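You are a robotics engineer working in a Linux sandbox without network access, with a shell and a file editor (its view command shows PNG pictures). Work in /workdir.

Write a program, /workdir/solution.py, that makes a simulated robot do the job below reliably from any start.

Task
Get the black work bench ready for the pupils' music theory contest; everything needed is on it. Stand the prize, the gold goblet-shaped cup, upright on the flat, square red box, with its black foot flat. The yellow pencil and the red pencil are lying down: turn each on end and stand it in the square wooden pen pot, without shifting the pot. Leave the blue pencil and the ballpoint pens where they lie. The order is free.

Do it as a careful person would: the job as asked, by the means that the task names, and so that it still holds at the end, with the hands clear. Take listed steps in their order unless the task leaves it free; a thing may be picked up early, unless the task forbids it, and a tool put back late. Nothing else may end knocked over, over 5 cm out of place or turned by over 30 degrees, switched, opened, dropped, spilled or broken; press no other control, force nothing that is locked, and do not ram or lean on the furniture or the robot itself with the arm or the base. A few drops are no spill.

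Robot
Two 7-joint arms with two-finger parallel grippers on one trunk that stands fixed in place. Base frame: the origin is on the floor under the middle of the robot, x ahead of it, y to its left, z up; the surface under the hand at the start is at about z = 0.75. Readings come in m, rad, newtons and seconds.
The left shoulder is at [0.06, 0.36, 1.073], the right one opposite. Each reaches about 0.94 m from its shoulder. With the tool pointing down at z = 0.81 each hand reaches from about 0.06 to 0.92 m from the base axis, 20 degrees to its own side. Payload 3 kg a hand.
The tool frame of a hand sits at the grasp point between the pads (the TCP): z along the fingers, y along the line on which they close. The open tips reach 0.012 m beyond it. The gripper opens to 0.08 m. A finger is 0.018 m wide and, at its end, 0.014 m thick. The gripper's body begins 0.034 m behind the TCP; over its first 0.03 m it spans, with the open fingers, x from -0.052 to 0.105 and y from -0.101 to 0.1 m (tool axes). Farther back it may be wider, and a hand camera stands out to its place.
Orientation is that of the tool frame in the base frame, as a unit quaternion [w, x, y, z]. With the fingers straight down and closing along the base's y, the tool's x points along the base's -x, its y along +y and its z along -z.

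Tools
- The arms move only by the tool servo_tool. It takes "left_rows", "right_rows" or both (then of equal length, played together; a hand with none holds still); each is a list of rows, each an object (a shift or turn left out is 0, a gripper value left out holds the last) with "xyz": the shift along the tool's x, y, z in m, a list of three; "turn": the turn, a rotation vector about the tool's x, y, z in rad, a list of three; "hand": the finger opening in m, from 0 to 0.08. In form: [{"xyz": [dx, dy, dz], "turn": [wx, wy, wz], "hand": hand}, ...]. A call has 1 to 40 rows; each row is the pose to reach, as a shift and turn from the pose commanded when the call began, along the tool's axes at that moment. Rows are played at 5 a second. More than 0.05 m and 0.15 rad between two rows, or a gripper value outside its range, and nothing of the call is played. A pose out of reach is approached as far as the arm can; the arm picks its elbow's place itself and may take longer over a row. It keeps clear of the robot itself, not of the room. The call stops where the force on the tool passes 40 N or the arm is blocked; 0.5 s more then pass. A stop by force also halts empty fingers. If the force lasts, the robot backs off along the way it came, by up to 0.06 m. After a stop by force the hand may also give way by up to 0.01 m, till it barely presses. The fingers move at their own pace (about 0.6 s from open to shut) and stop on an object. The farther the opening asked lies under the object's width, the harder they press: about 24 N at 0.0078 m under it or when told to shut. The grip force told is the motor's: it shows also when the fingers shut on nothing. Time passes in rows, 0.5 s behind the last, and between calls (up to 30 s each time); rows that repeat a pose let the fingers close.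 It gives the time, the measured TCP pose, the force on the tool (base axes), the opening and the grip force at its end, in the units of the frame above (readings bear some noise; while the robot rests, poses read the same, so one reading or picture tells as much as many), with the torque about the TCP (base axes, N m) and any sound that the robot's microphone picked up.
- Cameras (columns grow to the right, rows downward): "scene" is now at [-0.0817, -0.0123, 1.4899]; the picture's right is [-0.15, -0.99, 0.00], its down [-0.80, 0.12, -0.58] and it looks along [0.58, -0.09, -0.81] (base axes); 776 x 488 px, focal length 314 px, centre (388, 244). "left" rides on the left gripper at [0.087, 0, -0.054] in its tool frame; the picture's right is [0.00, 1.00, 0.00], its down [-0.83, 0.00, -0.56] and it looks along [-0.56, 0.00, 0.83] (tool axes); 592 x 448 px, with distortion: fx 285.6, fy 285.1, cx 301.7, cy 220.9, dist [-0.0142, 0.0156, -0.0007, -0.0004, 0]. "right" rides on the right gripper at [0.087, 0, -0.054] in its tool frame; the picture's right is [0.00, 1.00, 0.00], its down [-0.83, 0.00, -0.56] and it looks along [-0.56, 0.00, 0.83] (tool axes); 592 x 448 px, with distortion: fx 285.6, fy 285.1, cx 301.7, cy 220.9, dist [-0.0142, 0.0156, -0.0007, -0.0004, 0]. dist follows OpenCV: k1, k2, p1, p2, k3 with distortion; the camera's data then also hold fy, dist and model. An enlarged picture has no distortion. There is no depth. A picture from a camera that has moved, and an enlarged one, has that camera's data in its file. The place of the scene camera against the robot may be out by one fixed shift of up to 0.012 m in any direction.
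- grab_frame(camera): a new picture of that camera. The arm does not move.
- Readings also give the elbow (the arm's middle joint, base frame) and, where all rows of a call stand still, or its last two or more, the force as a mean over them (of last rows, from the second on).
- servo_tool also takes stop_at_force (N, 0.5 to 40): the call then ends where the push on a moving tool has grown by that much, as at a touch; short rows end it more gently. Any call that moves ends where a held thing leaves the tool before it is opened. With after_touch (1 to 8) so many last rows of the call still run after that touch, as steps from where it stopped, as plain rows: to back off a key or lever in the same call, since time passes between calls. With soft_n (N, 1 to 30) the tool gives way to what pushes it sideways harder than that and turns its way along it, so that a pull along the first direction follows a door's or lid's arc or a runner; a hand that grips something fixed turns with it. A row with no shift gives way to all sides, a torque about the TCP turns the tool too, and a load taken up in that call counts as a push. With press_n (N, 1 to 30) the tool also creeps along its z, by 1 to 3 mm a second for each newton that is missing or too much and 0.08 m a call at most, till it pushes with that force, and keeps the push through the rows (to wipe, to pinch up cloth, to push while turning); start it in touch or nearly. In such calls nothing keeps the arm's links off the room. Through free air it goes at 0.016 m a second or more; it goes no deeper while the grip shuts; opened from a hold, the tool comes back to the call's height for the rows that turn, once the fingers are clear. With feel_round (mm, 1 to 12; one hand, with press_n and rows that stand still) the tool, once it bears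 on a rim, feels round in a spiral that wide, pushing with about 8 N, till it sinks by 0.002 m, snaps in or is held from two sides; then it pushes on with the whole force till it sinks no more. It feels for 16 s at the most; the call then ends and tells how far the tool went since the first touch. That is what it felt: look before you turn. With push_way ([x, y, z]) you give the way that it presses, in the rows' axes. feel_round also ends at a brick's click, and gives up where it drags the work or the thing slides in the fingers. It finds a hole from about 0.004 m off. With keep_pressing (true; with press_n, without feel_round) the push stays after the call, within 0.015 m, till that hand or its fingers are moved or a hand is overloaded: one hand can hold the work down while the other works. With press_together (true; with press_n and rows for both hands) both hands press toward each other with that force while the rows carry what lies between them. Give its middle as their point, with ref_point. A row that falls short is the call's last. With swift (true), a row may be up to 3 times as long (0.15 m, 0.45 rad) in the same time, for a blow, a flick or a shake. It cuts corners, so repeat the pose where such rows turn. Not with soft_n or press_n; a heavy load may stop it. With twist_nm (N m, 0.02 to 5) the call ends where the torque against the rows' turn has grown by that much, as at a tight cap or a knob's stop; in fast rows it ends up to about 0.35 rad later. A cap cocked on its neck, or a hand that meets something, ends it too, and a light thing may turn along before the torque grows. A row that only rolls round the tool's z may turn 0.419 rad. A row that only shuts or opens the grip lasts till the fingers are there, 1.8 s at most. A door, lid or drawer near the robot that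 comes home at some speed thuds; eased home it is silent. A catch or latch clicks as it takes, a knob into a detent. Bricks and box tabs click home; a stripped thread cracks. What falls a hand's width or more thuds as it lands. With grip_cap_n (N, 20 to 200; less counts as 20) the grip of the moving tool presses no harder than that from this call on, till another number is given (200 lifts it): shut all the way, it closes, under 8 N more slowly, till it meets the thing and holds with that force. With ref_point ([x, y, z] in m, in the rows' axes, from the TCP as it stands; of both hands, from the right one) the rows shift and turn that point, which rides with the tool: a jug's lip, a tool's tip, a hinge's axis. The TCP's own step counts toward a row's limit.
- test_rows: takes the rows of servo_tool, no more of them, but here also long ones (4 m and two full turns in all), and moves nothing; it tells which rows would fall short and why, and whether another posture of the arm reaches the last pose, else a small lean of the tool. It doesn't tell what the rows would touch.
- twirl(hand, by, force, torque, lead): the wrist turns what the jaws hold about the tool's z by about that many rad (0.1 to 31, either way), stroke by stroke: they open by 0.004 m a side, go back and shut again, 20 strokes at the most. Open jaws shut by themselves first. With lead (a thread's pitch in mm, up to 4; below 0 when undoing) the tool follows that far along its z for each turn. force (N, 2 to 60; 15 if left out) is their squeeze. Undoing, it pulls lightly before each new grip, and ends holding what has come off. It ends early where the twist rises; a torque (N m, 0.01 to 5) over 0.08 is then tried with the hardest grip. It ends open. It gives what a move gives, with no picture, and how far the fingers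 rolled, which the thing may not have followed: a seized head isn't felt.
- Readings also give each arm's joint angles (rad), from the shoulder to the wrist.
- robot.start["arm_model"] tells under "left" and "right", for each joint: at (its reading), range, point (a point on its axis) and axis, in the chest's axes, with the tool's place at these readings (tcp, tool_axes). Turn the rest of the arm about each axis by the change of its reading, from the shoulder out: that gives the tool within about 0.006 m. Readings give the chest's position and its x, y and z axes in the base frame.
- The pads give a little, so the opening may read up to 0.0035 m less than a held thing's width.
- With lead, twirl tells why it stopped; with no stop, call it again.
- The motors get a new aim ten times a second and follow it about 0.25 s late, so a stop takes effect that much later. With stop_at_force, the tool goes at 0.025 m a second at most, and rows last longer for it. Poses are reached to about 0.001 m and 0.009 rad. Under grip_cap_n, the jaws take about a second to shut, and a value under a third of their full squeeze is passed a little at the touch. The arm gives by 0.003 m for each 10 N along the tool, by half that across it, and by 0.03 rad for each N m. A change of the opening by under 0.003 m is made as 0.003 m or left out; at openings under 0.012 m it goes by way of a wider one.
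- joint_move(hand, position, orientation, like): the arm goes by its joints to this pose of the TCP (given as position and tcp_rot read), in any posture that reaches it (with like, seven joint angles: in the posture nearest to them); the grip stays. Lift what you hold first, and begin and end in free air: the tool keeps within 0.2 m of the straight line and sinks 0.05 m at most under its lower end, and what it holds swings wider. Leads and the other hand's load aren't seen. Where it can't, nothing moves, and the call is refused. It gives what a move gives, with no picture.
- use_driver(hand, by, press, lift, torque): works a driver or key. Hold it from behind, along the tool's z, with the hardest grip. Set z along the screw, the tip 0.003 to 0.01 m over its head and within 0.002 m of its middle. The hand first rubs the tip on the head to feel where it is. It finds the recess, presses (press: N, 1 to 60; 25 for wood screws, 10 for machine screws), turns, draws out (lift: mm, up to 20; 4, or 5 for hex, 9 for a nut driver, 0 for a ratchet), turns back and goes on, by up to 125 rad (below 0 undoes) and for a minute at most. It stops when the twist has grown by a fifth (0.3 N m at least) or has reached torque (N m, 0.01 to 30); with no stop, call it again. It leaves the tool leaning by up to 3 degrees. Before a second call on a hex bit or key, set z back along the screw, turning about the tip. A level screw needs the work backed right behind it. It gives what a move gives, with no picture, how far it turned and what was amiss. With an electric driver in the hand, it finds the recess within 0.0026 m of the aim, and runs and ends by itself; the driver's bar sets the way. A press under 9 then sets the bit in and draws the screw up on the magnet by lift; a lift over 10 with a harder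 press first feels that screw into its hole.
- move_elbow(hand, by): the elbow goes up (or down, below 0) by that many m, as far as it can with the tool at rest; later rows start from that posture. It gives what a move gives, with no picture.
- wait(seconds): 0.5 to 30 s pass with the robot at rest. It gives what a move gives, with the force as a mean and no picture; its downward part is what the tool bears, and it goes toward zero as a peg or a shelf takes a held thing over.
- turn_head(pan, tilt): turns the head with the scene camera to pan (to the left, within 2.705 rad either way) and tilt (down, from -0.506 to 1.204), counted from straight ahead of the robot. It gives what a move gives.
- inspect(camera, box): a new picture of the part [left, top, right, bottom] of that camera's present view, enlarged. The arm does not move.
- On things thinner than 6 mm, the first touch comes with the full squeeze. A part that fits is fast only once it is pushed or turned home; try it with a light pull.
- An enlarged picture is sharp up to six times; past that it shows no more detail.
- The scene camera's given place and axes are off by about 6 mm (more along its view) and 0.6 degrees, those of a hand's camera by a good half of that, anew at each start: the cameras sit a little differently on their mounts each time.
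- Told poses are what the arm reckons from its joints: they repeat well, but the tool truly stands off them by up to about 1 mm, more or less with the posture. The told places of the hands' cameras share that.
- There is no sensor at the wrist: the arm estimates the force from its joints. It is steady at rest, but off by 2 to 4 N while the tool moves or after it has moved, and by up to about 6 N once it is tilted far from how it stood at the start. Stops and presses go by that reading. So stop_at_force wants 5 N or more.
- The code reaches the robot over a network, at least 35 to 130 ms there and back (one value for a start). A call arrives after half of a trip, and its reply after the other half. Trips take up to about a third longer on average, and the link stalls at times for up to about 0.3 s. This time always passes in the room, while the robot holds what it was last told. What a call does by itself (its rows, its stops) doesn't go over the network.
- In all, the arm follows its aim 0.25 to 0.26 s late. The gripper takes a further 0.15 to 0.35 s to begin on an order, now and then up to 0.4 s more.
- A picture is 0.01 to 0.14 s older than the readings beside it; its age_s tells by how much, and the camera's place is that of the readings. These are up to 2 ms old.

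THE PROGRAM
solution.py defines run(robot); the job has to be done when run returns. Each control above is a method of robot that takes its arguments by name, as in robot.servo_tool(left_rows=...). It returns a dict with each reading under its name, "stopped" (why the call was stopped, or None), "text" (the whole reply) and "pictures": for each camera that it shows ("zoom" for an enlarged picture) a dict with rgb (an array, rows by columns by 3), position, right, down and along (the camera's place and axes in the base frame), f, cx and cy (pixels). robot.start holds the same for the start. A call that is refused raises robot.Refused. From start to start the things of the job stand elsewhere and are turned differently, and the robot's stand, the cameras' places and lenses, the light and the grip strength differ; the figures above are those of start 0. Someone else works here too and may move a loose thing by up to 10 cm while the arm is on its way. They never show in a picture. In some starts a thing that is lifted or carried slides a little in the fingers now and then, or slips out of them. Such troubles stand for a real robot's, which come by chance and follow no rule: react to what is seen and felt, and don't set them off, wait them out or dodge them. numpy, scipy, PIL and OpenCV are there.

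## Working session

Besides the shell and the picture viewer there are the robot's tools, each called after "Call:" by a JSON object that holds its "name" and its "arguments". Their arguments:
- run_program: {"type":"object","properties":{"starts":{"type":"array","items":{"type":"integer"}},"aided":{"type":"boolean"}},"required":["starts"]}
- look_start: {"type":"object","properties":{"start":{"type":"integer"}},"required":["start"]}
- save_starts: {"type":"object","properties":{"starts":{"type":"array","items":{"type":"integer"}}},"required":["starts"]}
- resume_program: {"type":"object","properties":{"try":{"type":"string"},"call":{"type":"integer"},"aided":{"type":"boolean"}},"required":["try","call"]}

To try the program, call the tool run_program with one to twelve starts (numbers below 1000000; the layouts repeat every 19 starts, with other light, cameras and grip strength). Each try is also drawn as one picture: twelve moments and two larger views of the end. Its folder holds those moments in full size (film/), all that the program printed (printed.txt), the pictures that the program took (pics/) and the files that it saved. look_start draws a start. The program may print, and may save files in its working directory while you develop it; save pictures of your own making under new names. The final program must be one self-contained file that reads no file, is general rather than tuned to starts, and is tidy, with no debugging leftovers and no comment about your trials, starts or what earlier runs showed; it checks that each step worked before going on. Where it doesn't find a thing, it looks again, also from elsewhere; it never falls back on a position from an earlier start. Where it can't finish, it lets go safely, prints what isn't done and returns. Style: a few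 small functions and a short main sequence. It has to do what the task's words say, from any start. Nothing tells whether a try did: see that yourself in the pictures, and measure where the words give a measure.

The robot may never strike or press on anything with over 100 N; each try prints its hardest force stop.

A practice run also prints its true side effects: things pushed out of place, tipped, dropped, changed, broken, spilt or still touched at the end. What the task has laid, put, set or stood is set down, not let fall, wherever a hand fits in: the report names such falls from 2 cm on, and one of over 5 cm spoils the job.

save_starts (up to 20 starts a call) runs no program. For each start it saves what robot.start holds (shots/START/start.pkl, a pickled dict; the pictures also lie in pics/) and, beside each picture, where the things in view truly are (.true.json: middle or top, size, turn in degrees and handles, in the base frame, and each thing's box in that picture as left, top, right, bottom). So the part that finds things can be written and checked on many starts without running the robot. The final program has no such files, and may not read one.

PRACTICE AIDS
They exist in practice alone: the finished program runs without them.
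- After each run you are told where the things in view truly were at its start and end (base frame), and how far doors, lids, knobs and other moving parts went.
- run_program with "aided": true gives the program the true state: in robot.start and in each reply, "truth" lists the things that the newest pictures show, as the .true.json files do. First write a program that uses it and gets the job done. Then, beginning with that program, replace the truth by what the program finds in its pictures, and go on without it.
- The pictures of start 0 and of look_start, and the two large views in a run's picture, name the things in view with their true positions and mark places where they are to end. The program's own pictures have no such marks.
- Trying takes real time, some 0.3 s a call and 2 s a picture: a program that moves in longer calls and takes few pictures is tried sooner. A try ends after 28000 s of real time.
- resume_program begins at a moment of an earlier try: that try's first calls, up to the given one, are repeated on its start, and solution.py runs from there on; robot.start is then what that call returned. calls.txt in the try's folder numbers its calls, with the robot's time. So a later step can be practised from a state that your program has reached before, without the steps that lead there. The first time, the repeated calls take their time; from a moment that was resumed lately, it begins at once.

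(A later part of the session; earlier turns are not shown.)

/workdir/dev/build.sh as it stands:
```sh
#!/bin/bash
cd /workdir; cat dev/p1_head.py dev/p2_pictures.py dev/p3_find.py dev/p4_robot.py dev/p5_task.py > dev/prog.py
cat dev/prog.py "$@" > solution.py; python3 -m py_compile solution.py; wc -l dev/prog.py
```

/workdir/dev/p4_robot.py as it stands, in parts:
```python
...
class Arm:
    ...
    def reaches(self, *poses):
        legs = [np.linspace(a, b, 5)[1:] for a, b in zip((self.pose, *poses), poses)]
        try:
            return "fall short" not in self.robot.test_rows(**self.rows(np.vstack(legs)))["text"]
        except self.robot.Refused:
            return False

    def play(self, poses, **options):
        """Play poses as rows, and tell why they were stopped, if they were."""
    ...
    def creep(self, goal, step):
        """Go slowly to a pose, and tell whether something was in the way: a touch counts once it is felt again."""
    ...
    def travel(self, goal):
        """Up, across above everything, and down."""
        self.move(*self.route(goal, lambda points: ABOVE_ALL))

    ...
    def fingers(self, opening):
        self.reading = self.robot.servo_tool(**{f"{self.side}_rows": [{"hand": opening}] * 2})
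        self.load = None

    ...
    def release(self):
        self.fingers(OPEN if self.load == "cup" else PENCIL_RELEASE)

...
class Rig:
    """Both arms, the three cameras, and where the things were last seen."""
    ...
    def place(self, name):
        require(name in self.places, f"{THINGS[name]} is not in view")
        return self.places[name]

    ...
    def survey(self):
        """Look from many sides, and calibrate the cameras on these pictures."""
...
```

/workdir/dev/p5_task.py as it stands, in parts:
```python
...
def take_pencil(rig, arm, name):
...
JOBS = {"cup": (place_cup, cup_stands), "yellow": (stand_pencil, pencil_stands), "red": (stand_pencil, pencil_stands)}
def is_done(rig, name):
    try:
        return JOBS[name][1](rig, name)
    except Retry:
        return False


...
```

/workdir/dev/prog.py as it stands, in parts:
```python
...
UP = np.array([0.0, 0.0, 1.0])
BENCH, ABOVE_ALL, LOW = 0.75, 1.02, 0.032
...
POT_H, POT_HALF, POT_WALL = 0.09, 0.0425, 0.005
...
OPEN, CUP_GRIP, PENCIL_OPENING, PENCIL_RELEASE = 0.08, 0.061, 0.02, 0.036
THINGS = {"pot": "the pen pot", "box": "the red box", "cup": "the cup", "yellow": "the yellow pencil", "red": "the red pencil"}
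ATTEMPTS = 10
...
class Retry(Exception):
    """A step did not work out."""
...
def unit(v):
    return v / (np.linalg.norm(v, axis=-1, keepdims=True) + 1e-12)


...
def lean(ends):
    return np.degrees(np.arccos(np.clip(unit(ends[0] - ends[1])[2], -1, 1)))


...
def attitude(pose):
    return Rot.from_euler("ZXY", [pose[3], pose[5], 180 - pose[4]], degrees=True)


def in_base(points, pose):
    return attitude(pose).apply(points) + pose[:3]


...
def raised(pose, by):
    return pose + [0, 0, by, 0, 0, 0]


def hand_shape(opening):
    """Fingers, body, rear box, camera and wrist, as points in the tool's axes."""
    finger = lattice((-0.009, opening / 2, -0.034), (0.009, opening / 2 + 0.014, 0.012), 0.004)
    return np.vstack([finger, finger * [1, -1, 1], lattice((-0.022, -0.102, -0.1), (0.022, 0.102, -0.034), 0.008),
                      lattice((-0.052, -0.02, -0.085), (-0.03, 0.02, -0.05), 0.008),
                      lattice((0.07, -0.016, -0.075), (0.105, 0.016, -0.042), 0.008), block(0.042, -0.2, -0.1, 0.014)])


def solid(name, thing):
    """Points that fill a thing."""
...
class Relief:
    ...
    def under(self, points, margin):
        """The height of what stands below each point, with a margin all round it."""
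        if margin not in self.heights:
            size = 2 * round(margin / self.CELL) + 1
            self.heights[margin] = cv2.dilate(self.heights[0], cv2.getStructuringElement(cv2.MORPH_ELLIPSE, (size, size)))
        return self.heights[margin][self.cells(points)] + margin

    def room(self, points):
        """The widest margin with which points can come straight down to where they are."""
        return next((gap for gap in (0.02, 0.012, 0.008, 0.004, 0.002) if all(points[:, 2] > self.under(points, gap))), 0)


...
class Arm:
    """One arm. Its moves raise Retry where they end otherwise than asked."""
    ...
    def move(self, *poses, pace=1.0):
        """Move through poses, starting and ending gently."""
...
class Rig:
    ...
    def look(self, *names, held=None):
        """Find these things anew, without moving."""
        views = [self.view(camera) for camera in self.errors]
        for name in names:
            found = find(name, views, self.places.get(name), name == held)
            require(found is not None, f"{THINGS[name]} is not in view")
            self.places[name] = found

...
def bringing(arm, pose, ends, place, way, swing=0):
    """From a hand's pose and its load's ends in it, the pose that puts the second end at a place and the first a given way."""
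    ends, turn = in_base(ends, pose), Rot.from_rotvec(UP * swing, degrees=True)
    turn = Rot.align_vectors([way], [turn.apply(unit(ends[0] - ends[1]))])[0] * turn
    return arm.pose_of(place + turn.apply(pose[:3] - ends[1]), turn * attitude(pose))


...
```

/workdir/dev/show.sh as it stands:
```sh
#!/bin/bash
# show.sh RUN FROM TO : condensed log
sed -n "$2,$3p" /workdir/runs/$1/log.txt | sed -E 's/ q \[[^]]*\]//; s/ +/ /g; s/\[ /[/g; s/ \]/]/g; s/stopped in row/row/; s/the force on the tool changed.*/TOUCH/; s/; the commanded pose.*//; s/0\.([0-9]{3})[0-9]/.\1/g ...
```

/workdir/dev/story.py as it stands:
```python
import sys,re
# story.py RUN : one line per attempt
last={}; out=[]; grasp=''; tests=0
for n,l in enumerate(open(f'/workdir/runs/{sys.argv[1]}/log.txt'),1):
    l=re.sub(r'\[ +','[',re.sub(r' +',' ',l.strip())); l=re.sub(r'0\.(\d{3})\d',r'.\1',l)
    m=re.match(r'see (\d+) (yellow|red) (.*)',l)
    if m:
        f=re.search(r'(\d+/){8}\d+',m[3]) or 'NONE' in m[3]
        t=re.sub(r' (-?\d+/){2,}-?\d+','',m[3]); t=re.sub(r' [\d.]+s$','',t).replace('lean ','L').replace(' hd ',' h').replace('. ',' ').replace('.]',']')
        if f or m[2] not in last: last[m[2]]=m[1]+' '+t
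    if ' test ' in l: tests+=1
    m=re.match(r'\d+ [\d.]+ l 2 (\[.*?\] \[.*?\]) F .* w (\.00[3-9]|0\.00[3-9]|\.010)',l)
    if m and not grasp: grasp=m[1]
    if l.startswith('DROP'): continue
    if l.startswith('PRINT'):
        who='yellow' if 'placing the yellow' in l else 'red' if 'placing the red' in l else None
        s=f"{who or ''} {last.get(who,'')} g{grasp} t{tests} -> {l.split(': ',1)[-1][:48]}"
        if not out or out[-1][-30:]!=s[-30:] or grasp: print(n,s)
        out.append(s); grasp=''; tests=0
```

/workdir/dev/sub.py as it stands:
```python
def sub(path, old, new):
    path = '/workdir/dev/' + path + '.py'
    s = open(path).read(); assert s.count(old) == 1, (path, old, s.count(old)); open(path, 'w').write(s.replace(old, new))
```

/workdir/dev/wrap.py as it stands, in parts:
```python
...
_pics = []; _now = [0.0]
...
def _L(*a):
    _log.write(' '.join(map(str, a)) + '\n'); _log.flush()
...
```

Call:
{"name": "run_program", "arguments": {"starts": [25,35], "aided": true}}

```text
start 25: the program ran to its end; ended at 737 s after 578 calls; force stops 0; side effects: none; picture: runs/017_start25/film.png
truly, at the start (base frame, m): cup trophy middle [0.559, -0.191, 0.85], turned 151.0 degrees; medal box middle [0.667, -0.356, 0.767], turned 124.0 degrees; pencil middle [0.81, 0.252, 0.754], turned -6.0 degrees; pencil middle [0.81, 0.217, 0.754], turned -2.0 degrees; pen pot middle [0.64, 0.13, 0.795], turned 0.0 degrees
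truly, at the end (base frame, m): cup trophy middle [0.559, -0.191, 0.85], turned 151.0 degrees; medal box middle [0.667, -0.356, 0.767], turned 124.0 degrees; pencil middle [0.649, 0.122, 0.811], turned 135.0 degrees; pencil middle [0.81, 0.217, 0.754], turned -2.0 degrees; battery tester test key middle [0.763, -0.12, 0.774], slid to -0.0 (shut 0.0, open 0.003); battery tester middle [0.798, -0.12, 0.761], turned -90.0 degrees; battery tester bay spring middle [0.83, -0.095, 0.768], slid to -0.0 (shut 0.0, open 0.003); air conditioner remote battery cover middle [0.754, 0.04, 0.78], turned to 0.0 degrees (shut 0.0, open 115.0); air conditioner remote timer key middle [0.802, 0.024, 0.774], slid to -0.0 (shut 0.0, open 0.003); air conditioner remote swing key middle [0.826, 0.024, 0.774], slid to -0.0 (shut 0.0, open 0.003); mobile phone home key middle [0.766, -0.257, 0.759], slid to -0.0 (shut 0.0, open 0.001); air conditioner remote cooler key middle [0.802, 0.056, 0.774], slid to -0.0 (shut 0.0, open 0.003); air conditioner remote mode key middle [0.85, 0.024, 0.774], slid to -0.0 (shut 0.0, open 0.003); pen pot middle [0.64, 0.131, 0.795], turned 0.0 degrees; air conditioner remote warmer key middle [0.826, 0.056, 0.774], slid to -0.0 (shut 0.0, open 0.003); air conditioner remote middle [0.82, 0.04, 0.761], turned -90.0 degrees
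truly, parts that move: label printer power key slides from 0 (shut) to 3 (open) mm: -0 at the start, -0 to -0 on the way, -0 at the end; label printer clear key slides from 0 (shut) to 3 (open) mm: -0 at the start, -0 to -0 on the way, -0 at the end; label printer letter z key slides from 0 (shut) to 3 (open) mm: -0 at the start, -0 to -0 on the way, -0 at the end; label printer letter x key slides from 0 (shut) to 3 (open) mm: -0 at the start, -0 to -0 on the way, -0 at the end; label printer letter c key slides from 0 (shut) to 3 (open) mm: -0 at the start, -0 to -0 on the way, -0 at the end; label printer letter a key slides from 0 (shut) to 3 (open) mm: -0 at the start, -0 to -0 on the way, -0 at the end; label printer letter v key slides from 0 (shut) to 3 (open) mm: -0 at the start, -0 to -0 on the way, -0 at the end; label printer letter s key slides from 0 (shut) to 3 (open) mm: -0 at the start, -0 to -0 on the way, -0 at the end

start 35: the program ran to its end; ended at 664 s after 516 calls; force stops 0; side effects: none; picture: runs/017_start35/film.png
truly, at the start (base frame, m): cup trophy middle [0.41, -0.208, 0.85], turned -38.0 degrees; medal box middle [0.57, -0.372, 0.767], turned 92.0 degrees; pencil middle [0.71, 0.202, 0.754], turned -6.0 degrees; pen pot top [0.54, 0.08, 0.755], turned 0.0 degrees; pencil middle [0.71, 0.167, 0.754], turned -2.0 degrees; pen pot middle [0.54, 0.08, 0.795], turned 0.0 degrees; pencil middle [0.71, 0.132, 0.754], turned 2.0 degrees; air conditioner remote battery cover middle [0.654, -0.01, 0.78], turned to 0.0 degrees (shut 0.0, open 115.0); air conditioner remote cooler key middle [0.702, 0.006, 0.774], slid to -0.0 (shut 0.0, open 0.003); air conditioner remote warmer key middle [0.726, 0.006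, 0.774], slid to -0.0 (shut 0.0, open 0.003); air conditioner remote timer key middle [0.702, -0.026, 0.774], slid to -0.0 (shut 0.0, open 0.003); air conditioner remote power key middle [0.75, 0.006, 0.774], slid to -0.0 (shut 0.0, open 0.003); air conditioner remote middle [0.72, -0.01, 0.761], turned -90.0 degrees; air conditioner remote swing key middle [0.726, -0.026, 0.774], slid to -0.0 (shut 0.0, open 0.003); mobile phone home key middle [0.666, -0.307, 0.759], slid to -0.0 (shut 0.0, open 0.001); battery tester test key middle [0.663, -0.17, 0.774], slid to -0.0 (shut 0.0, open 0.003)
truly, at the end (base frame, m): cup trophy middle [0.41, -0.208, 0.85], turned -38.0 degrees; medal box middle [0.57, -0.372, 0.767], turned 92.0 degrees; pencil middle [0.548, 0.075, 0.808], turned -45.0 degrees; pen pot top [0.541, 0.082, 0.755], turned 0.0 degrees; pencil middle [0.71, 0.167, 0.754], turned -2.0 degrees; battery tester test key middle [0.663, -0.17, 0.774], slid to -0.0 (shut 0.0, open 0.003); battery tester middle [0.698, -0.17, 0.761], turned -90.0 degrees; battery tester bay spring middle [0.73, -0.145, 0.768], slid to -0.0 (shut 0.0, open 0.003); air conditioner remote battery cover middle [0.654, -0.01, 0.78], turned to 0.0 degrees (shut 0.0, open 115.0); air conditioner remote timer key middle [0.702, -0.026, 0.774], slid to -0.0 (shut 0.0, open 0.003); air conditioner remote swing key middle [0.726, -0.026, 0.774], slid to -0.0 (shut 0.0, open 0.003); air conditioner remote cooler key middle [0.702, 0.006, 0.774], slid to -0.0 (shut 0.0, open 0.003); air conditioner remote mode key middle [0.75, -0.026, 0.774], slid to -0.0 (shut 0.0, open 0.003); air conditioner remote warmer key middle [0.726, 0.006, 0.774], slid to -0.0 (shut 0.0, open 0.003); air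 conditioner remote middle [0.72, -0.01, 0.761], turned -90.0 degrees; air conditioner remote power key middle [0.75, 0.006, 0.774], slid to -0.0 (shut 0.0, open 0.003)
truly, parts that move: air conditioner remote battery cover turns from 0 (shut) to 115 (open) degrees: 0 at the start, 0 to 0 on the way, 0 at the end; air conditioner remote cooler key slides from 0 (shut) to 3 (open) mm: -0 at the start, -0 to -0 on the way, -0 at the end; air conditioner remote warmer key slides from 0 (shut) to 3 (open) mm: -0 at the start, -0 to -0 on the way, -0 at the end; air conditioner remote timer key slides from 0 (shut) to 3 (open) mm: -0 at the start, -0 to -0 on the way, -0 at the end; air conditioner remote power key slides from 0 (shut) to 3 (open) mm: -0 at the start, -0 to -0 on the way, -0 at the end; air conditioner remote swing key slides from 0 (shut) to 3 (open) mm: -0 at the start, -0 to -0 on the way, -0 at the end; mobile phone home key slides from 0 (shut) to 1 (open) mm: -0 at the start, -0 to -0 on the way, -0 at the end; battery tester test key slides from 0 (shut) to 3 (open) mm: -0 at the start, -0 to -0 on the way, -0 at the end
```

```bash
cd /workdir && cat runs/017_start25/res.txt; echo; cat runs/017_start35/res.txt
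```

```text
retry the yellow pencil has been moved
0.026 0.04 0 [-75.  78.] (27 28 79) (33 34 78) (33 34 78) (33 34 78) (33 34 78) L11
0.018 0.1 0 [-75.  50.] (24 25 79) (31 33 77) (32 33 77) (32 33 77) (32 33 77) L17
0.022 0.05 0.0015 [-75.  54.] (25 25 80) (32 29 78) (33 34 78) (33 34 78) (33 34 78) L13
0.026 0.04 0.0015 [-75.  49.] (28 28 80) (22 23 79) (-13 -10 57) (-13 -10 57) (-13 -10 57) L47
retry no floor
0.022 0.05 0 [-75.  84.] (24 26 79) (32 26 78) (32 34 78) (32 34 78) (32 34 78) L12
0.026 0.04 0 [-75.  49.] (28 28 79) (33 33 79) (33 33 79) (33 33 79) (33 33 79) L9
0.018 0.1 0 [-75.  38.] (25 -26 79) (32 -31 77) (32 -31 77) (32 -31 77) (32 -31 77) L16
0.022 0.05 0.0015 [-75.  54.] (24 25 80) (30 33 78) (32 33 78) (32 33 78) (32 33 78) L14
0.026 0.04 0.0015 [-75.  51.] (28 30 80) (33 32 79) (33 32 79) (33 32 79) (33 32 79) L9
0.018 0.1 0.0015 [-75.  35.] (26 -26 80) (9 -8 56) (9 -8 56) (9 -8 56) (9 -8 56) L50

0.022 0.05 0 [-75.  84.] (25 26 79) (30 33 78) (32 33 78) (32 33 78) (32 33 78) L12
0.026 0.04 0 [-75.  48.] (28 29 79) (32 34 78) (32 34 78) (32 34 78) (32 34 78) L10
0.018 0.1 0 [-75.  37.] (25 -24 79) (5 -5 53) (5 -5 53) (5 -5 53) (5 -5 53) L50
0.022 0.05 0.0015 [-75.  61.] (24 26 80) (31 34 78) (30 34 78) (30 34 78) (30 34 78) L12
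0.026 0.04 0.0015 [-75.  50.] (27 28 80) (31 34 77) (32 34 77) (32 34 77) (32 34 77) L15
0.018 0.1 0.0015 [-75.  53.] (22 24 80) (29 32 76) (28 32 75) (28 32 75) (28 32 75) L19
0.022 0.05 0 [105. -57.] (25 25 79) (31 33 78) (32 33 78) (32 33 78) (32 33 78) L12
0.026 0.04 0 [-75.  50.] (28 29 79) (32 34 78) (32 34 78) (32 34 78) (32 34 78) L9
0.018 0.1 0 [-60.  45.] (24 26 79) (30 31 77) (31 34 77) (31 34 77) (31 34 77) L15
0.022 0.05 0.0015 [-75.  54.] (24 24 80) (30 33 78) (32 33 77) (32 33 77) (32 33 77) L13
0.026 0.04 0.0015 [-75.  52.] (29 30 80) (32 35 78) (32 35 78) (32 35 78) (32 35 78) L9
0.018 0.1 0.0015 [-75.  37.] (25 -24 80) (6 -5 53) (6 -5 53) (6 -5 53) (6 -5 53) L51
```

```bash
cd /workdir && python3 - <<'EOF'
import sys; sys.path.insert(0,'/workdir/dev')
from sub import sub
sub('p5_task', '''pot[:3] + 0.018 * out + POT_WALL * UP, UP + 0.1 * out''', '''pot[:3] + 0.024 * out + POT_WALL * UP, UP + 0.055 * out''')
sub('p5_task', '''BENCH + POT_H / 2]) >= 0.004:''', '''BENCH + POT_H / 2]):''')
sub('p5_task', '''    if lean(rig.place(name)) > 35 or foot[2] > BENCH + 0.05:''', '''    if lean(rig.place(name)) > (32 if rig.attempts[name] < 4 else 55) or foot[2] > BENCH + 0.05:''')
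sub('p5_task', '''    return raised(pose, max(0, (np.maximum(relief.under(hand, 0.002) + 1e-4, BENCH) - hand[:, 2]).max()))
''', '''    bed = pose[2] - 0.0035 if lean(ends) > 70 and pose[2] > BENCH + 0.009 else BENCH
    return raised(pose, max(0, (np.maximum(relief.under(hand, 0.002) + 1e-4, bed) - hand[:, 2]).max()))
''')
sub('p1_head', '''def require(condition, problem):
    if not condition:
        raise Retry(problem)
''', '''class Cramped(Retry):
    """A hand cannot get at a thing where it is."""


def require(condition, problem, kind=Retry):
    if not condition:
        raise kind(problem)
''')
sub('p4_robot', '''f"something is in the way of the {self.side} hand")''', '''f"something is in the way of the {self.side} hand", Cramped)''')
sub('p4_robot', '''f"the {self.side} hand got no good hold")''', '''f"the {self.side} hand got no good hold", Cramped)''')
sub('p4_robot', '''        self.places, self.clutter, self.failed_grasps = {}, None, []
''', '''        self.places, self.clutter, self.failed_grasps, self.attempts = {}, None, [], dict.fromkeys(THINGS, 0)
''')
sub('p5_task', '''    raise Retry(f"no grasp on {THINGS[name]} has room and is in reach")''', '''    raise Cramped(f"no grasp on {THINGS[name]} has room and is in reach")''')
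sub('p5_task', '''def stand_pencil(rig, name):
''', '''def drag_pencil(rig, arm, name):
    """Draw a lying pencil into the open, with the edge of the shut fingertips pressed on it."""
    pencil, relief, tall, options = rig.place(name), rig.relief(but=name), rig.relief(but=name, over=LOW), []
    along, hand, shaft = unit(pencil[1] - pencil[0]), hand_shape(0), solid(name, pencil)
    for inset, side, lengthwise, yaw in product((0.008, 0.07, 0.132), (1, -1), (-1, 0, 1), range(-180, 91, 30)):
        free, pose = side * unit(np.cross(along, UP)), np.r_[pencil[0] + inset * along + 0.0155 * UP, yaw, 0, 0]
        pose[:3] += free * (np.abs(attitude(pose).inv().apply(free)) @ [0.009, 0.014, 0] - 0.003)
        shifts = np.outer(np.linspace(0, 0.05, 6), np.r_[unit(free + lengthwise * along)[:2], 0, 0, 0, 0])
        if all(tall.room(in_base(hand, pose + shift)) for shift in shifts[::5]):
            swept = np.vstack([shaft + shift[:3] for shift in shifts[1:]])
            crowding = sum(np.mean(relief.under(swept, margin) > BENCH) / margin for margin in (0.004, 0.02, 0.04))
            options.append((crowding + 20 * (pose + shifts[-1])[0] + abs(yaw + 45) / 90 + 30 * abs(inset - 0.07), pose + shifts))
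    for _, stroke in sorted(options, key=lambda option: option[0])[:40]:
        if arm.reaches(raised(stroke[0], 0.25), stroke[0], stroke[-1]):
            arm.travel(raised(stroke[0], 0.14))
            arm.fingers(0.0)
            if arm.creep(raised(stroke[0], -0.004), 0.005) and arm.pose[2] < stroke[0, 2] + 0.004:
                arm.play(stroke - stroke[0] + arm.pose, press_n=6)
            return


def stand_pencil(rig, name):
''')
sub('p5_task', '''    take_pencil(rig, arm, name)
    goal =''', '''    try:
        take_pencil(rig, arm, name)
    except Cramped:
        if lean(rig.place(name)) > 80 and rig.place(name)[0, 2] < BENCH + 0.015:
            arm.release()
            drag_pencil(rig, arm, name)
        raise
    goal =''')
sub('p5_task', '''    rig, attempts = Rig(robot), dict.fromkeys(JOBS, 0)
    rig.survey()
    while todo := [name for name in JOBS if attempts[name] < ATTEMPTS and not is_done(rig, name)]:
        name = min(todo, key=attempts.get)
        attempts[name] += 1
''', '''    rig = Rig(robot)
    rig.survey()
    while todo := [name for name in JOBS if rig.attempts[name] < ATTEMPTS and not is_done(rig, name)]:
        name = min(todo, key=rig.attempts.get)
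''')
sub('p5_task', '''    done = [other for other in JOBS if is_done(rig, other)] + [name]
''', '''    done = [other for other in JOBS if is_done(rig, other)] + [name]
    rig.attempts[name] += 1
''')
EOF
grep -n "release" dev/p4_robot.py dev/p5_task.py
```

```text
dev/p4_robot.py:115:    def release(self):
dev/p4_robot.py:126:            self.release()
dev/p5_task.py:62:    arm.release()
dev/p5_task.py:170:            arm.release()
dev/p5_task.py:176:    arm.release()
```

```bash
cd /workdir && python3 - <<'EOF'
import sys; sys.path.insert(0,'/workdir/dev')
from sub import sub
sub('p5_task', '''        if lean(rig.place(name)) > 80 and rig.place(name)[0, 2] < BENCH + 0.015:
            arm.release()
            drag_pencil(rig, arm, name)
''', '''        if rig.place(name)[0, 2] < BENCH + 0.015:
            arm.fingers(PENCIL_OPENING)
            arm.move(raised(arm.pose, 0.06))
            rig.look(name, "pot")
            drag_pencil(rig, arm, name)
''')
EOF
cat > dev/drop2.py <<'EOF'

# ---- stress test: lay the red pencil in awkward places, to exercise the recovery
_print = lambda *a: None
ATTEMPTS = 30; del JOBS['cup'], JOBS['yellow']
_scen = None; _carry = Arm.carry; _rig = [None]
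def _dcarry(self, goal, relief, margin=0.012):
    global _scen
    rig = _rig[0]; p = rig.place('pot')[:3]
    if _scen is None:
        _scen = [(0.175, 0.068, 2, 0.772), (0.058, 0.044, -45, 0.85), (0.0, 0.056, 0, 0.85), (0.054, 0.0, -90, 0.85)] if p[0] > 0.6 else \
                [(-0.055, 0.0, -90, 0.85), (0.17, -0.085, 0, 0.79), (0.0, -0.056, 0, 0.85), (0.17, 0.038, 2, 0.772), (0.0, 0.01, 20, 0.85)]
    if _scen and margin == 0.012:
        dx, dy, h, z = _scen.pop(0); c = np.r_[p[:2] + [dx, dy], z]
        d = np.array([np.cos(np.radians(h)), np.sin(np.radians(h)), 0])
        for s in (1, -1):
            ends = in_base(self.load_ends, self.pose); cur = ends[0] - ends[1]
            swing = np.degrees(np.arctan2(-s * d[1], -s * d[0]) - np.arctan2(cur[1], cur[0]))
            g = bringing(self, self.pose, self.load_ends, c + s * d * 0.07, -s * d, swing)
            if self.reaches(raised(self.pose, 0.2), raised(g, 0.15), g):
                self.travel(raised(g, 0.08)); self.creep(g, 0.005); break
        _L('DROP', dx, dy, h); self.fingers(0.016); self.move(raised(self.pose, 0.05))
        raise Retry('laid %s %s %s' % (dx, dy, h))
    _carry(self, goal, relief, margin)
Arm.carry = _dcarry
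_stock = Rig.take_stock
def _dstock(self, views):
    _stock(self, views); _rig[0] = self
    th = {}
    for v in views:
        for t in _pics[v.idx]['truth']:
            if t['name'] in ('pencil', 'pen pot'): th[tuple(t['centre'])] = t
    _L('TRUTH', ' '.join('%s(%.3f %.3f %.3f %d)' % (t['name'][-1], *t['centre'], t['yaw']) for t in th.values()))
Rig.take_stock = _dstock
EOF
dev/build.sh dev/wrap.py dev/drop2.py
```

```text
852 dev/prog.py
```

Call:
{"name": "run_program", "arguments": {"starts": [25,35], "aided": true}}

```text
start 25: the program ran to its end; ended at 1960 s after 1220 calls; force stops 1, the hardest at 193 N; side effects: none; picture: runs/018_start25/film.png
truly, at the start (base frame, m): cup trophy middle [0.559, -0.191, 0.85], turned 151.0 degrees; medal box middle [0.667, -0.356, 0.767], turned 124.0 degrees; pencil middle [0.81, 0.252, 0.754], turned -6.0 degrees; pencil middle [0.81, 0.217, 0.754], turned -2.0 degrees; pen pot middle [0.64, 0.13, 0.795], turned 0.0 degrees
truly, at the end (base frame, m): cup trophy middle [0.559, -0.191, 0.85], turned 151.0 degrees; medal box middle [0.667, -0.356, 0.767], turned 124.0 degrees; pencil middle [0.744, 0.291, 0.754], turned -5.0 degrees; pencil middle [0.697, 0.166, 0.754], turned 133.0 degrees; label printer power key middle [0.774, -0.394, 0.776], slid to -0.0 (shut 0.0, open 0.003); label printer clear key middle [0.774, -0.44, 0.776], slid to -0.0 (shut 0.0, open 0.003); label printer letter z key middle [0.799, -0.392, 0.776], slid to -0.0 (shut 0.0, open 0.003); label printer letter x key middle [0.799, -0.409, 0.776], slid to -0.0 (shut 0.0, open 0.003); label printer letter c key middle [0.799, -0.426, 0.776], slid to -0.0 (shut 0.0, open 0.003); label printer letter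 a key middle [0.817, -0.387, 0.776], slid to -0.0 (shut 0.0, open 0.003); label printer letter v key middle [0.799, -0.443, 0.776], slid to -0.0 (shut 0.0, open 0.003); label printer letter s key middle [0.817, -0.404, 0.776], slid to -0.0 (shut 0.0, open 0.003); label printer letter d key middle [0.817, -0.421, 0.776], slid to -0.0 (shut 0.0, open 0.003); label printer letter b key middle [0.799, -0.46, 0.776], slid to -0.0 (shut 0.0, open 0.003); label printer letter f key middle [0.817, -0.438, 0.776], slid to -0.0 (shut 0.0, open 0.003); label printer letter q key middle [0.835, -0.382, 0.776], slid to -0.0 (shut 0.0, open 0.003)
truly, parts that move: label printer power key slides from 0 (shut) to 3 (open) mm: -0 at the start, -0 to -0 on the way, -0 at the end; label printer clear key slides from 0 (shut) to 3 (open) mm: -0 at the start, -0 to -0 on the way, -0 at the end; label printer letter z key slides from 0 (shut) to 3 (open) mm: -0 at the start, -0 to -0 on the way, -0 at the end; label printer letter x key slides from 0 (shut) to 3 (open) mm: -0 at the start, -0 to -0 on the way, -0 at the end; label printer letter c key slides from 0 (shut) to 3 (open) mm: -0 at the start, -0 to -0 on the way, -0 at the end; label printer letter a key slides from 0 (shut) to 3 (open) mm: -0 at the start, -0 to -0 on the way, -0 at the end; label printer letter v key slides from 0 (shut) to 3 (open) mm: -0 at the start, -0 to -0 on the way, -0 at the end; label printer letter s key slides from 0 (shut) to 3 (open) mm: -0 at the start, -0 to -0 on the way, -0 at the end

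start 35: the program ran to its end; ended at 2665 s after 1777 calls; force stops 0; side effects: none; picture: runs/018_start35/film.png
truly, at the start (base frame, m): cup trophy middle [0.41, -0.208, 0.85], turned -38.0 degrees; medal box middle [0.57, -0.372, 0.767], turned 92.0 degrees; pencil middle [0.71, 0.202, 0.754], turned -6.0 degrees; pen pot top [0.54, 0.08, 0.755], turned 0.0 degrees; pencil middle [0.71, 0.167, 0.754], turned -2.0 degrees; pen pot middle [0.54, 0.08, 0.795], turned 0.0 degrees; pencil middle [0.71, 0.132, 0.754], turned 2.0 degrees; air conditioner remote battery cover middle [0.654, -0.01, 0.78], turned to 0.0 degrees (shut 0.0, open 115.0); air conditioner remote cooler key middle [0.702, 0.006, 0.774], slid to -0.0 (shut 0.0, open 0.003); air conditioner remote warmer key middle [0.726, 0.006, 0.774], slid to -0.0 (shut 0.0, open 0.003); air conditioner remote timer key middle [0.702, -0.026, 0.774], slid to -0.0 (shut 0.0, open 0.003); air conditioner remote power key middle [0.75, 0.006, 0.774], slid to -0.0 (shut 0.0, open 0.003); air conditioner remote middle [0.72, -0.01, 0.761], turned -90.0 degrees; air conditioner remote swing key middle [0.726, -0.026, 0.774], slid to -0.0 (shut 0.0, open 0.003); mobile phone home key middle [0.666, -0.307, 0.759], slid to -0.0 (shut 0.0, open 0.001); battery tester test key middle [0.663, -0.17, 0.774], slid to -0.0 (shut 0.0, open 0.003)
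truly, at the end (base frame, m): cup trophy middle [0.41, -0.208, 0.85], turned -38.0 degrees; medal box middle [0.57, -0.372, 0.767], turned 92.0 degrees; pencil middle [0.71, 0.202, 0.754], turned -6.0 degrees; pen pot top [0.533, 0.079, 0.755], turned 0.0 degrees; pencil middle [0.715, 0.114, 0.754], turned -178.0 degrees; label printer power key middle [0.674, -0.444, 0.776], slid to -0.0 (shut 0.0, open 0.003); label printer letter z key middle [0.699, -0.442, 0.776], slid to -0.0 (shut 0.0, open 0.003); label printer letter a key middle [0.717, -0.437, 0.776], slid to -0.0 (shut 0.0, open 0.003); label printer letter q key middle [0.735, -0.432, 0.776], slid to -0.0 (shut 0.0, open 0.003); label printer letter x key middle [0.699, -0.459, 0.776], slid to -0.0 (shut 0.0, open 0.003); label printer letter s key middle [0.717, -0.454, 0.776], slid to -0.0 (shut 0.0, open 0.003); label printer letter w key middle [0.735, -0.449, 0.776], slid to -0.0 (shut 0.0, open 0.003); label printer letter c key middle [0.699, -0.476, 0.776], slid to -0.0 (shut 0.0, open 0.003); mobile phone home key middle [0.666, -0.307, 0.759], slid to -0.0 (shut 0.0, open 0.001); label printer letter d key middle [0.717, -0.471, 0.776], slid to -0.0 (shut 0.0, open 0.003); label printer letter e key middle [0.735, -0.466, 0.776], slid to -0.0 (shut 0.0, open 0.003)
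truly, parts that move: air conditioner remote battery cover turns from 0 (shut) to 115 (open) degrees: 0 at the start, 0 to 0 on the way, 0 at the end; air conditioner remote cooler key slides from 0 (shut) to 3 (open) mm: -0 at the start, -0 to -0 on the way, -0 at the end; air conditioner remote warmer key slides from 0 (shut) to 3 (open) mm: -0 at the start, -0 to -0 on the way, -0 at the end; air conditioner remote timer key slides from 0 (shut) to 3 (open) mm: -0 at the start, -0 to -0 on the way, -0 at the end; air conditioner remote power key slides from 0 (shut) to 3 (open) mm: -0 at the start, -0 to -0 on the way, -0 at the end; air conditioner remote swing key slides from 0 (shut) to 3 (open) mm: -0 at the start, -0 to -0 on the way, -0 at the end; mobile phone home key slides from 0 (shut) to 1 (open) mm: -0 at the start, -0 to -0 on the way, -0 at the end; battery tester test key slides from 0 (shut) to 3 (open) mm: -0 at the start, -0 to -0 on the way, -0 at the end
```

```bash
cd /workdir; for s in 25 35; do echo == $s; python3 dev/story.py 018_start$s | cut -c1-150 | head -14; done; grep -n "passed\|40 N\|193\|blocked" runs/018_start25/log.txt | grep -v "see\|TRUTH\|test" | grep -i "stopped\|blocked" | cut -c1-260 | head -4
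```

```text
== 25
59 red 8 [.820 .216 .753] L90 h-2 ERR [10 -0 -1] -2/30 g[.762 .219 .764] [-181.8 -15.1 -0.1] t24 -> laid 0.175 0.068 2
104 red 23 [.814 .198 .754] L90 h2 ERR [10 1 0] 2/30 g t5 -> something is in the way of the left hand
165 red 41 [.815 .199 .753] L90 h2 ERR [11 1 -0] 2/30 g t20 -> the left hand fell short
259 red 59 [.815 .203 .753] L90 h2 ERR [10 1 -0] 2/90 g t54 -> the left hand fell short
344 red 77 [.810 0.206 .753] L90 h2 ERR [10 1 -0] 2/90 g t44 -> the left hand fell short
420 red 95 [.802 .213 .753] L90 h2 ERR [10 1 -0] 2/150 g[.735 .210 .763] [-178.5 -7.9 -0. ] t40 -> laid 0.058 0.044 -45
462 red 110 [0.697 .174 .753] L90 h-45 ERR [-6 6 -0] 135/150 g t12 -> no grasp on the red pencil has room and is in re
488 red 122 [.690 0.174 .753] L90 h133 ERR [-7 8 -0] 133/150 g t2 -> the left hand fell short
543 red 140 [.691 .173 .753] L90 h-47 ERR [-6 8 -1] 133/150 g t7 -> the left hand fell short
876 red 239 [0.691 .174 .753] L90 h-47 ERR [-6 8 -1] 133/150 g t5 -> the left hand fell short
907 red 248 [.691 .173 .753] L90 h-47 ERR [-6 7 -0] 133/150 g t8 -> the left hand fell short
938 red 257 [0.691 .173 .753] L90 h-47 ERR [-6 8 -1] 133/150 g t7 -> the left hand fell short
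1000 red 275 [.691 .173 .753] L90 h-47 ERR [-6 7 -1] 133/150 g t8 -> the left hand fell short
1030 red 284 [.690 .173 .753] L90 h133 ERR [-7 8 -1] 133/150 g t7 -> the left hand fell short
== 35
43 red 8 [.720 .166 .753] L90 h-2 ERR [11 -0 -0] -2/30 g[.663 .170 .764] [-2.9 15. -0.3] t6 -> laid -0.055 0.0 -90
74 red 23 [.486 .081 .754] L89 h90 ERR [0 -10 1] -90/30 g t2 -> the pen pot is not in view
113 red 38 [.486 .081 .754] L89 h90 ERR [0 -10 1] -90/30 g[.485 .147 0.765 ] [90.1 -45. -0.1] t5 -> laid 0.17 -0.085 0
152 red 53 [0.486 .081 .754] L90 h89 ERR [-0 -10 1] -90/30 g[.485 .147 0.765 ] [89.9 -45.1 0.3] t5 -> the left hand fell short
200 red 68 [.541 .023 .753] L90 h-180 ERR [-9 0 -1] -180/30 g[.476 .022 .765] [-179.4 -44.9 -0.2] t4 -> laid 0.17 0.038 2
243 red 83 [.707 .116 .754] L90 h-178 ERR [-8 -0 1] -178/30 g t3 -> something is in the way of the left hand
881 red 299 [.705 .119 .754] L90 h-178 ERR [-9 -2 1] -178/30 g t25 -> the left hand fell short
945 red 317 [.705 .116 .754] L90 h-178 ERR [-8 -1 1] -178/90 g t24 -> something is in the way of the left hand
1454 red 461 [.705 .119 .755] L90 h2 ERR [-9 -2 1] -178/90 g t24 -> the left hand fell short
1517 red 479 [.705 .113 .754] L90 h-178 ERR [-9 -1 1] -178/150 g t24 -> something is in the way of the left hand
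1663   g t0 -> the red pencil
461:485 626.3 l 6 [0.6634 0.232  0.7702] [-89.8   0.3  -0. ] F [-0.7, -0.1, -0.5] w 0.0 0.0 q [-2.3 -0.8  2.5  1.9  0.8  0.7 -1.9]  stopped in row 4 (left hand): the force on the tool passed its limit at 193 N (the readings are from after the 
```

```bash
cd /workdir && dev/show.sh 018_start25 92 104 | cut -c1-130;  echo; dev/show.sh 018_start25 452 462 | cut -c1-150; echo; dev/show.sh 018_start25 484 488 | cut -c1-130; sed -n '459,461p' runs/018_start25/log.txt | cut -c1-420
```

```text
99 152.8 l 3 [.754 .196 0.803] [-178.4 -7.9 -0.5] F [-1.0, 0.0, -0.1] w 0.02 0.1 
100 155.4 l 9 [.755 .197 .770] [-178.3 -8.3 0.1] F [-2.0, 0.0, 1.4] w .019 0.1 7 row 9 (left hand): TOUCH
101 156.6 l 3 [.755 0.197 0.771] [-178.3 -8.3 0.2] F [-1.2, 0.1, -0.6] w 0.02 0.1 7 row 3 (left hand): TOUCH
102 157.6 l 2 [.755 .197 .770] [-178.3 -8.1 0.2] F [-1.8, 0.6, -0.5] w 0.02 0.0 
103 159.2 l 5 [.755 .197 .830] [-178.3 -8.1 0.2] F [-1.3, 0.2, -0.6] w 0.02 0.1 
 see 32 red [.814 .198 .753] lean 90 hd -178 80/130/131 ERR [10. 1. -0.] 2/30 0.3s
 see 32 pot [.639 .130 0.795] yaw 179.8 80/30/46 ERR [-1. 1. 0.] 0/0 0.1s
107 test 12 ok
108 168.3 l 35 [.814 .211 0.909] [-30.3 -0.3 0.1] F [-1.1, 0.0, 0.7] w 0.02 0.1 
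109 169.7 l 2 [.814 0.212 .909] [-30.3 -0.3 0.1] F [-1.0, -0.3, 0.7] w 0.0 28.9 
110 176.7 l 30 [.814 .211 .769] [-29.9 -0.4 0.] F [0.0, 0.4, 1.2] w 0.0 28.2 7 row 30 (left hand): TOUCH
111 177.7 l 2 [.814 .211 .769] [-29.9 0.4 0.2] F [-0.5, -1.2, 7.2] w 0.0 28.6 7 
PRINT While placing the red pencil: something is in the way of the left hand

475 609.5 l 2 [.660 .359 1.1292] [-90.2 5.1 0.4] F [-1.2, -0.4, -0.6] w 0.02 0.0 
476 611.1 l 5 [.660 .359 1.1891] [-90.2 5.1 0.4] F [-1.4, -0.2, 0.6] w 0.02 0.0 
 see 113 red [.695 .174 .753] lean 90 hd 135 46/157/98 ERR [-7. 7. -1.] 135/150 0.2s
 see 113 pot [.639 .128 0.795] yaw 450.1 77/48/62 0.1s
480 test 12 ok
481 615.6 l 14 [.661 .228 .909] [-89.9 -0. -0.3] F [-0.1, 1.0, -0.6] w 0.02 0.0 
482 617.0 l 2 [.661 .228 .908] [-89.9 -0. -0.3] F [-0.3, 0.4, -0.3] w 0.0 28.7 
483 623.9 l 30 [.662 .227 .769] [-89.9 -0. 0.] F [-0.6, 0.7, -0.6] w 0.0 28.7 7 row 30 (left hand): TOUCH
484 625.1 l 2 [.662 .227 .769] [-89.9 0. 0.2] F [-1.0, 0.5, 0.0] w 0.0 29.0 7 row 2 (left hand): TOUCH
485 626.3 l 6 [.663 0.232 .770] [-89.8 0.3 -0.] F [-0.7, -0.1, -0.5] w 0.0 0.0 row 4 (left hand): the force on the tool passed its limit at 193 N (the
PRINT While placing the red pencil: no grasp on the red pencil has room and is in reach

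509 test 8 ok
510 test 20 ok
511 679.2 l 2 [.660 .359 1.1286] [-90.2 5. 0.2] F [-0.6, -0.1, -1.1] w 0.02 0.0 
512 683.8 l 28 [0.649 .249 1.0353] [-198.4 -34.7 0.3] F [-0.7, 1.3, -1.5] w 0.02 0.1 ['left hand out of reach, approached as far a
PRINT While placing the red pencil: the left hand fell short
483 623.9 l 30 [0.6623 0.2278 0.7696] [-89.9  -0.    0. ] F [-0.6, 0.7, -0.6] w 0.0 28.7 q [-2.3 -0.8  2.5  1.9  0.8  0.7 -1.8] 7 stopped in row 30 (left hand): the force on the tool changed by as much as was asked; the commanded pose now l 
484 625.1 l 2 [0.6623 0.2279 0.7697] [-89.9   0.    0.2] F [-1.0, 0.5, 0.0] w 0.0 29.0 q [-2.3 -0.8  2.5  1.9  0.8  0.7 -1.8] 7 stopped in row 2 (left hand): the force on the tool changed by as much as was asked; the commanded pose now li 
485 626.3 l 6 [0.6634 0.232  0.7702] [-89.8   0.3  -0. ] F [-0.7, -0.1, -0.5] w 0.0 0.0 q [-2.3 -0.8  2.5  1.9  0.8  0.7 -1.9]  stopped in row 4 (left hand): the force on the tool passed its limit at 193 N (the readings are from after the 
```

```bash
cd /workdir && sed -n '487p' runs/018_start25/log.txt | cut -c1-420; grep -h "out of reach" runs/018_start25/log.txt runs/018_start35/log.txt | sed -E 's/ +/ /g; s/F \[[^]]*\]//; s/0\.([0-9]{3})[0-9]/.\1/g' | cut -d' ' -f3- | sed -E 's/left hand out of reach, approached as far as it could//' | cut -c1-230 | awk 'NR%5==1' | head -8; dev/show.sh 018_start35 66 74 | cut -c1-130; dev/show.sh 018_start35 236 243 | cut -c1-130
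```

```text
512 683.8 l 28 [0.649  0.2496 1.0353] [-198.4  -34.7    0.3] F [-0.7, 1.3, -1.5] w 0.02 0.1 q [-2.5 -0.   2.7  2.4  0.4  0.2 -3.6]   ['left hand out of reach, approached as far as the arm can: row 19 (row 19: joint 7 at its end (1 is at the shoulder); short by 0.005 m and 0.105 rad)']
l 14 [0.814 .214 1.1003] [-29.9 0.2 0.2]  w 0.0 29.2 q [-2.7 -1.1 2.1 0.4 0.9 1.8 -0.5] ['left hand out of reach, approached as far as the arm can: row 13 (row 13: the arm is stretched; short by 0.005 m and 0.0 rad)']
l 28 [0.649 .250 1.0353] [-198.1 -35. -0. ]  w 0.02 0.1 q [-2.2 -0. 2.4 2.4 0.5 0.2 -3.7] ['left hand out of reach, approached as far as the arm can: row 19 (row 19: joint 7 at its end (1 is at the shoulder); short by 0.006 m and 
l 28 [.648 .249 1.0364] [-199. -34.9 -0.3]  w 0.02 0.1 q [-2.6 -0. 2.9 2.4 0.4 0.2 -3.6] ['left hand out of reach, approached as far as the arm can: row 19 (row 19: joint 3, 7 at its end (1 is at the shoulder); short by 0.004 m an
l 28 [0.649 .249 1.0354] [-198.8 -34.6 -0.3]  w 0.02 0.1 q [-2.6 -0. 2.8 2.4 0.4 0.2 -3.6] ['left hand out of reach, approached as far as the arm can: row 19 (row 19: joint 3, 7 at its end (1 is at the shoulder); short by 0.005 m 
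l 28 [.648 .249 1.0358] [-198.4 -34.4 0.2]  w 0.02 0.1 q [-2.2 -0. 2.4 2.4 0.5 0.2 -3.7] ['left hand out of reach, approached as far as the arm can: row 19 (row 19: joint 7 at its end (1 is at the shoulder); short by 0.006 m and 0
l 13 [0.486 .014 1.0747] [-89.8 -44.9 0.1]  w .019 0.1 q [-1.6 -0.5 2.3 1.6 -0.2 1.7 -0.9] ['left hand out of reach, approached as far as the arm can: row 11 (row 11: the arm would meet the other arm; short by 0.017 m and 0.0 rad)
71 140.3 l 2 [.659 .359 1.1287] [-90. 5.1 0.2] F [0.2, 0.3, -0.9] w .019 0.1 
72 145.1 l 21 [.485 .014 .905] [-90.3 -45. 0.1] F [2.4, -1.0, 0.6] w .019 0.0 
 see 26 red [.485 .080 .755] lean 89 hd 90 115/177/73 ERR [-1. -11. 2.] -90/30 0.3s
 see 26 pot [.538 .080 0.795] yaw 90.1 80/80/39 ERR [-1. 0. 0.] 0/0 0.1s
76 147.2 l 3 [.486 0.014 .905] [-89.7 -45. 0.] F [0.9, -0.5, 0.0] w .019 0.1 
77 152.2 l 22 [.485 .014 .804] [-89.7 -45. 0.] F [0.9, -0.9, 0.7] w .019 0.0 7 
 see 29 red [.485 .080 .756] lean 88 hd 90 48/184/0 ERR [-1. -10. 2.] -90/30 0.4s
 see 29 pot NONE 9/33/22
PRINT While placing the red pencil: the pen pot is not in view
253 485.4 l 4 [.752 .118 .831] [2.2 -15.3 0.1] F [0.6, 0.0, 0.3] w .019 0.1 
 see 92 red [.708 .116 .755] lean 90 hd -178 127/166/158 ERR [-8. -1. 1.] -178/30 0.3s
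 see 92 pot [.532 .077 0.795] yaw 270.7 83/0/60 0.1s
257 test 12 ok
258 491.8 l 22 [.709 .104 .909] [-59.9 0.3 0.] F [0.1, -0.5, 0.7] w .019 0.1 
259 493.2 l 2 [.709 .104 .909] [-59.9 0.3 0.] F [0.1, -0.6, 1.0] w 0.0 30.0 
260 499.8 l 30 [.708 .104 .769] [-60. 0.2 0.1] F [0.5, 1.2, 4.1] w 0.0 29.6 7 
PRINT While placing the red pencil: something is in the way of the left hand
```

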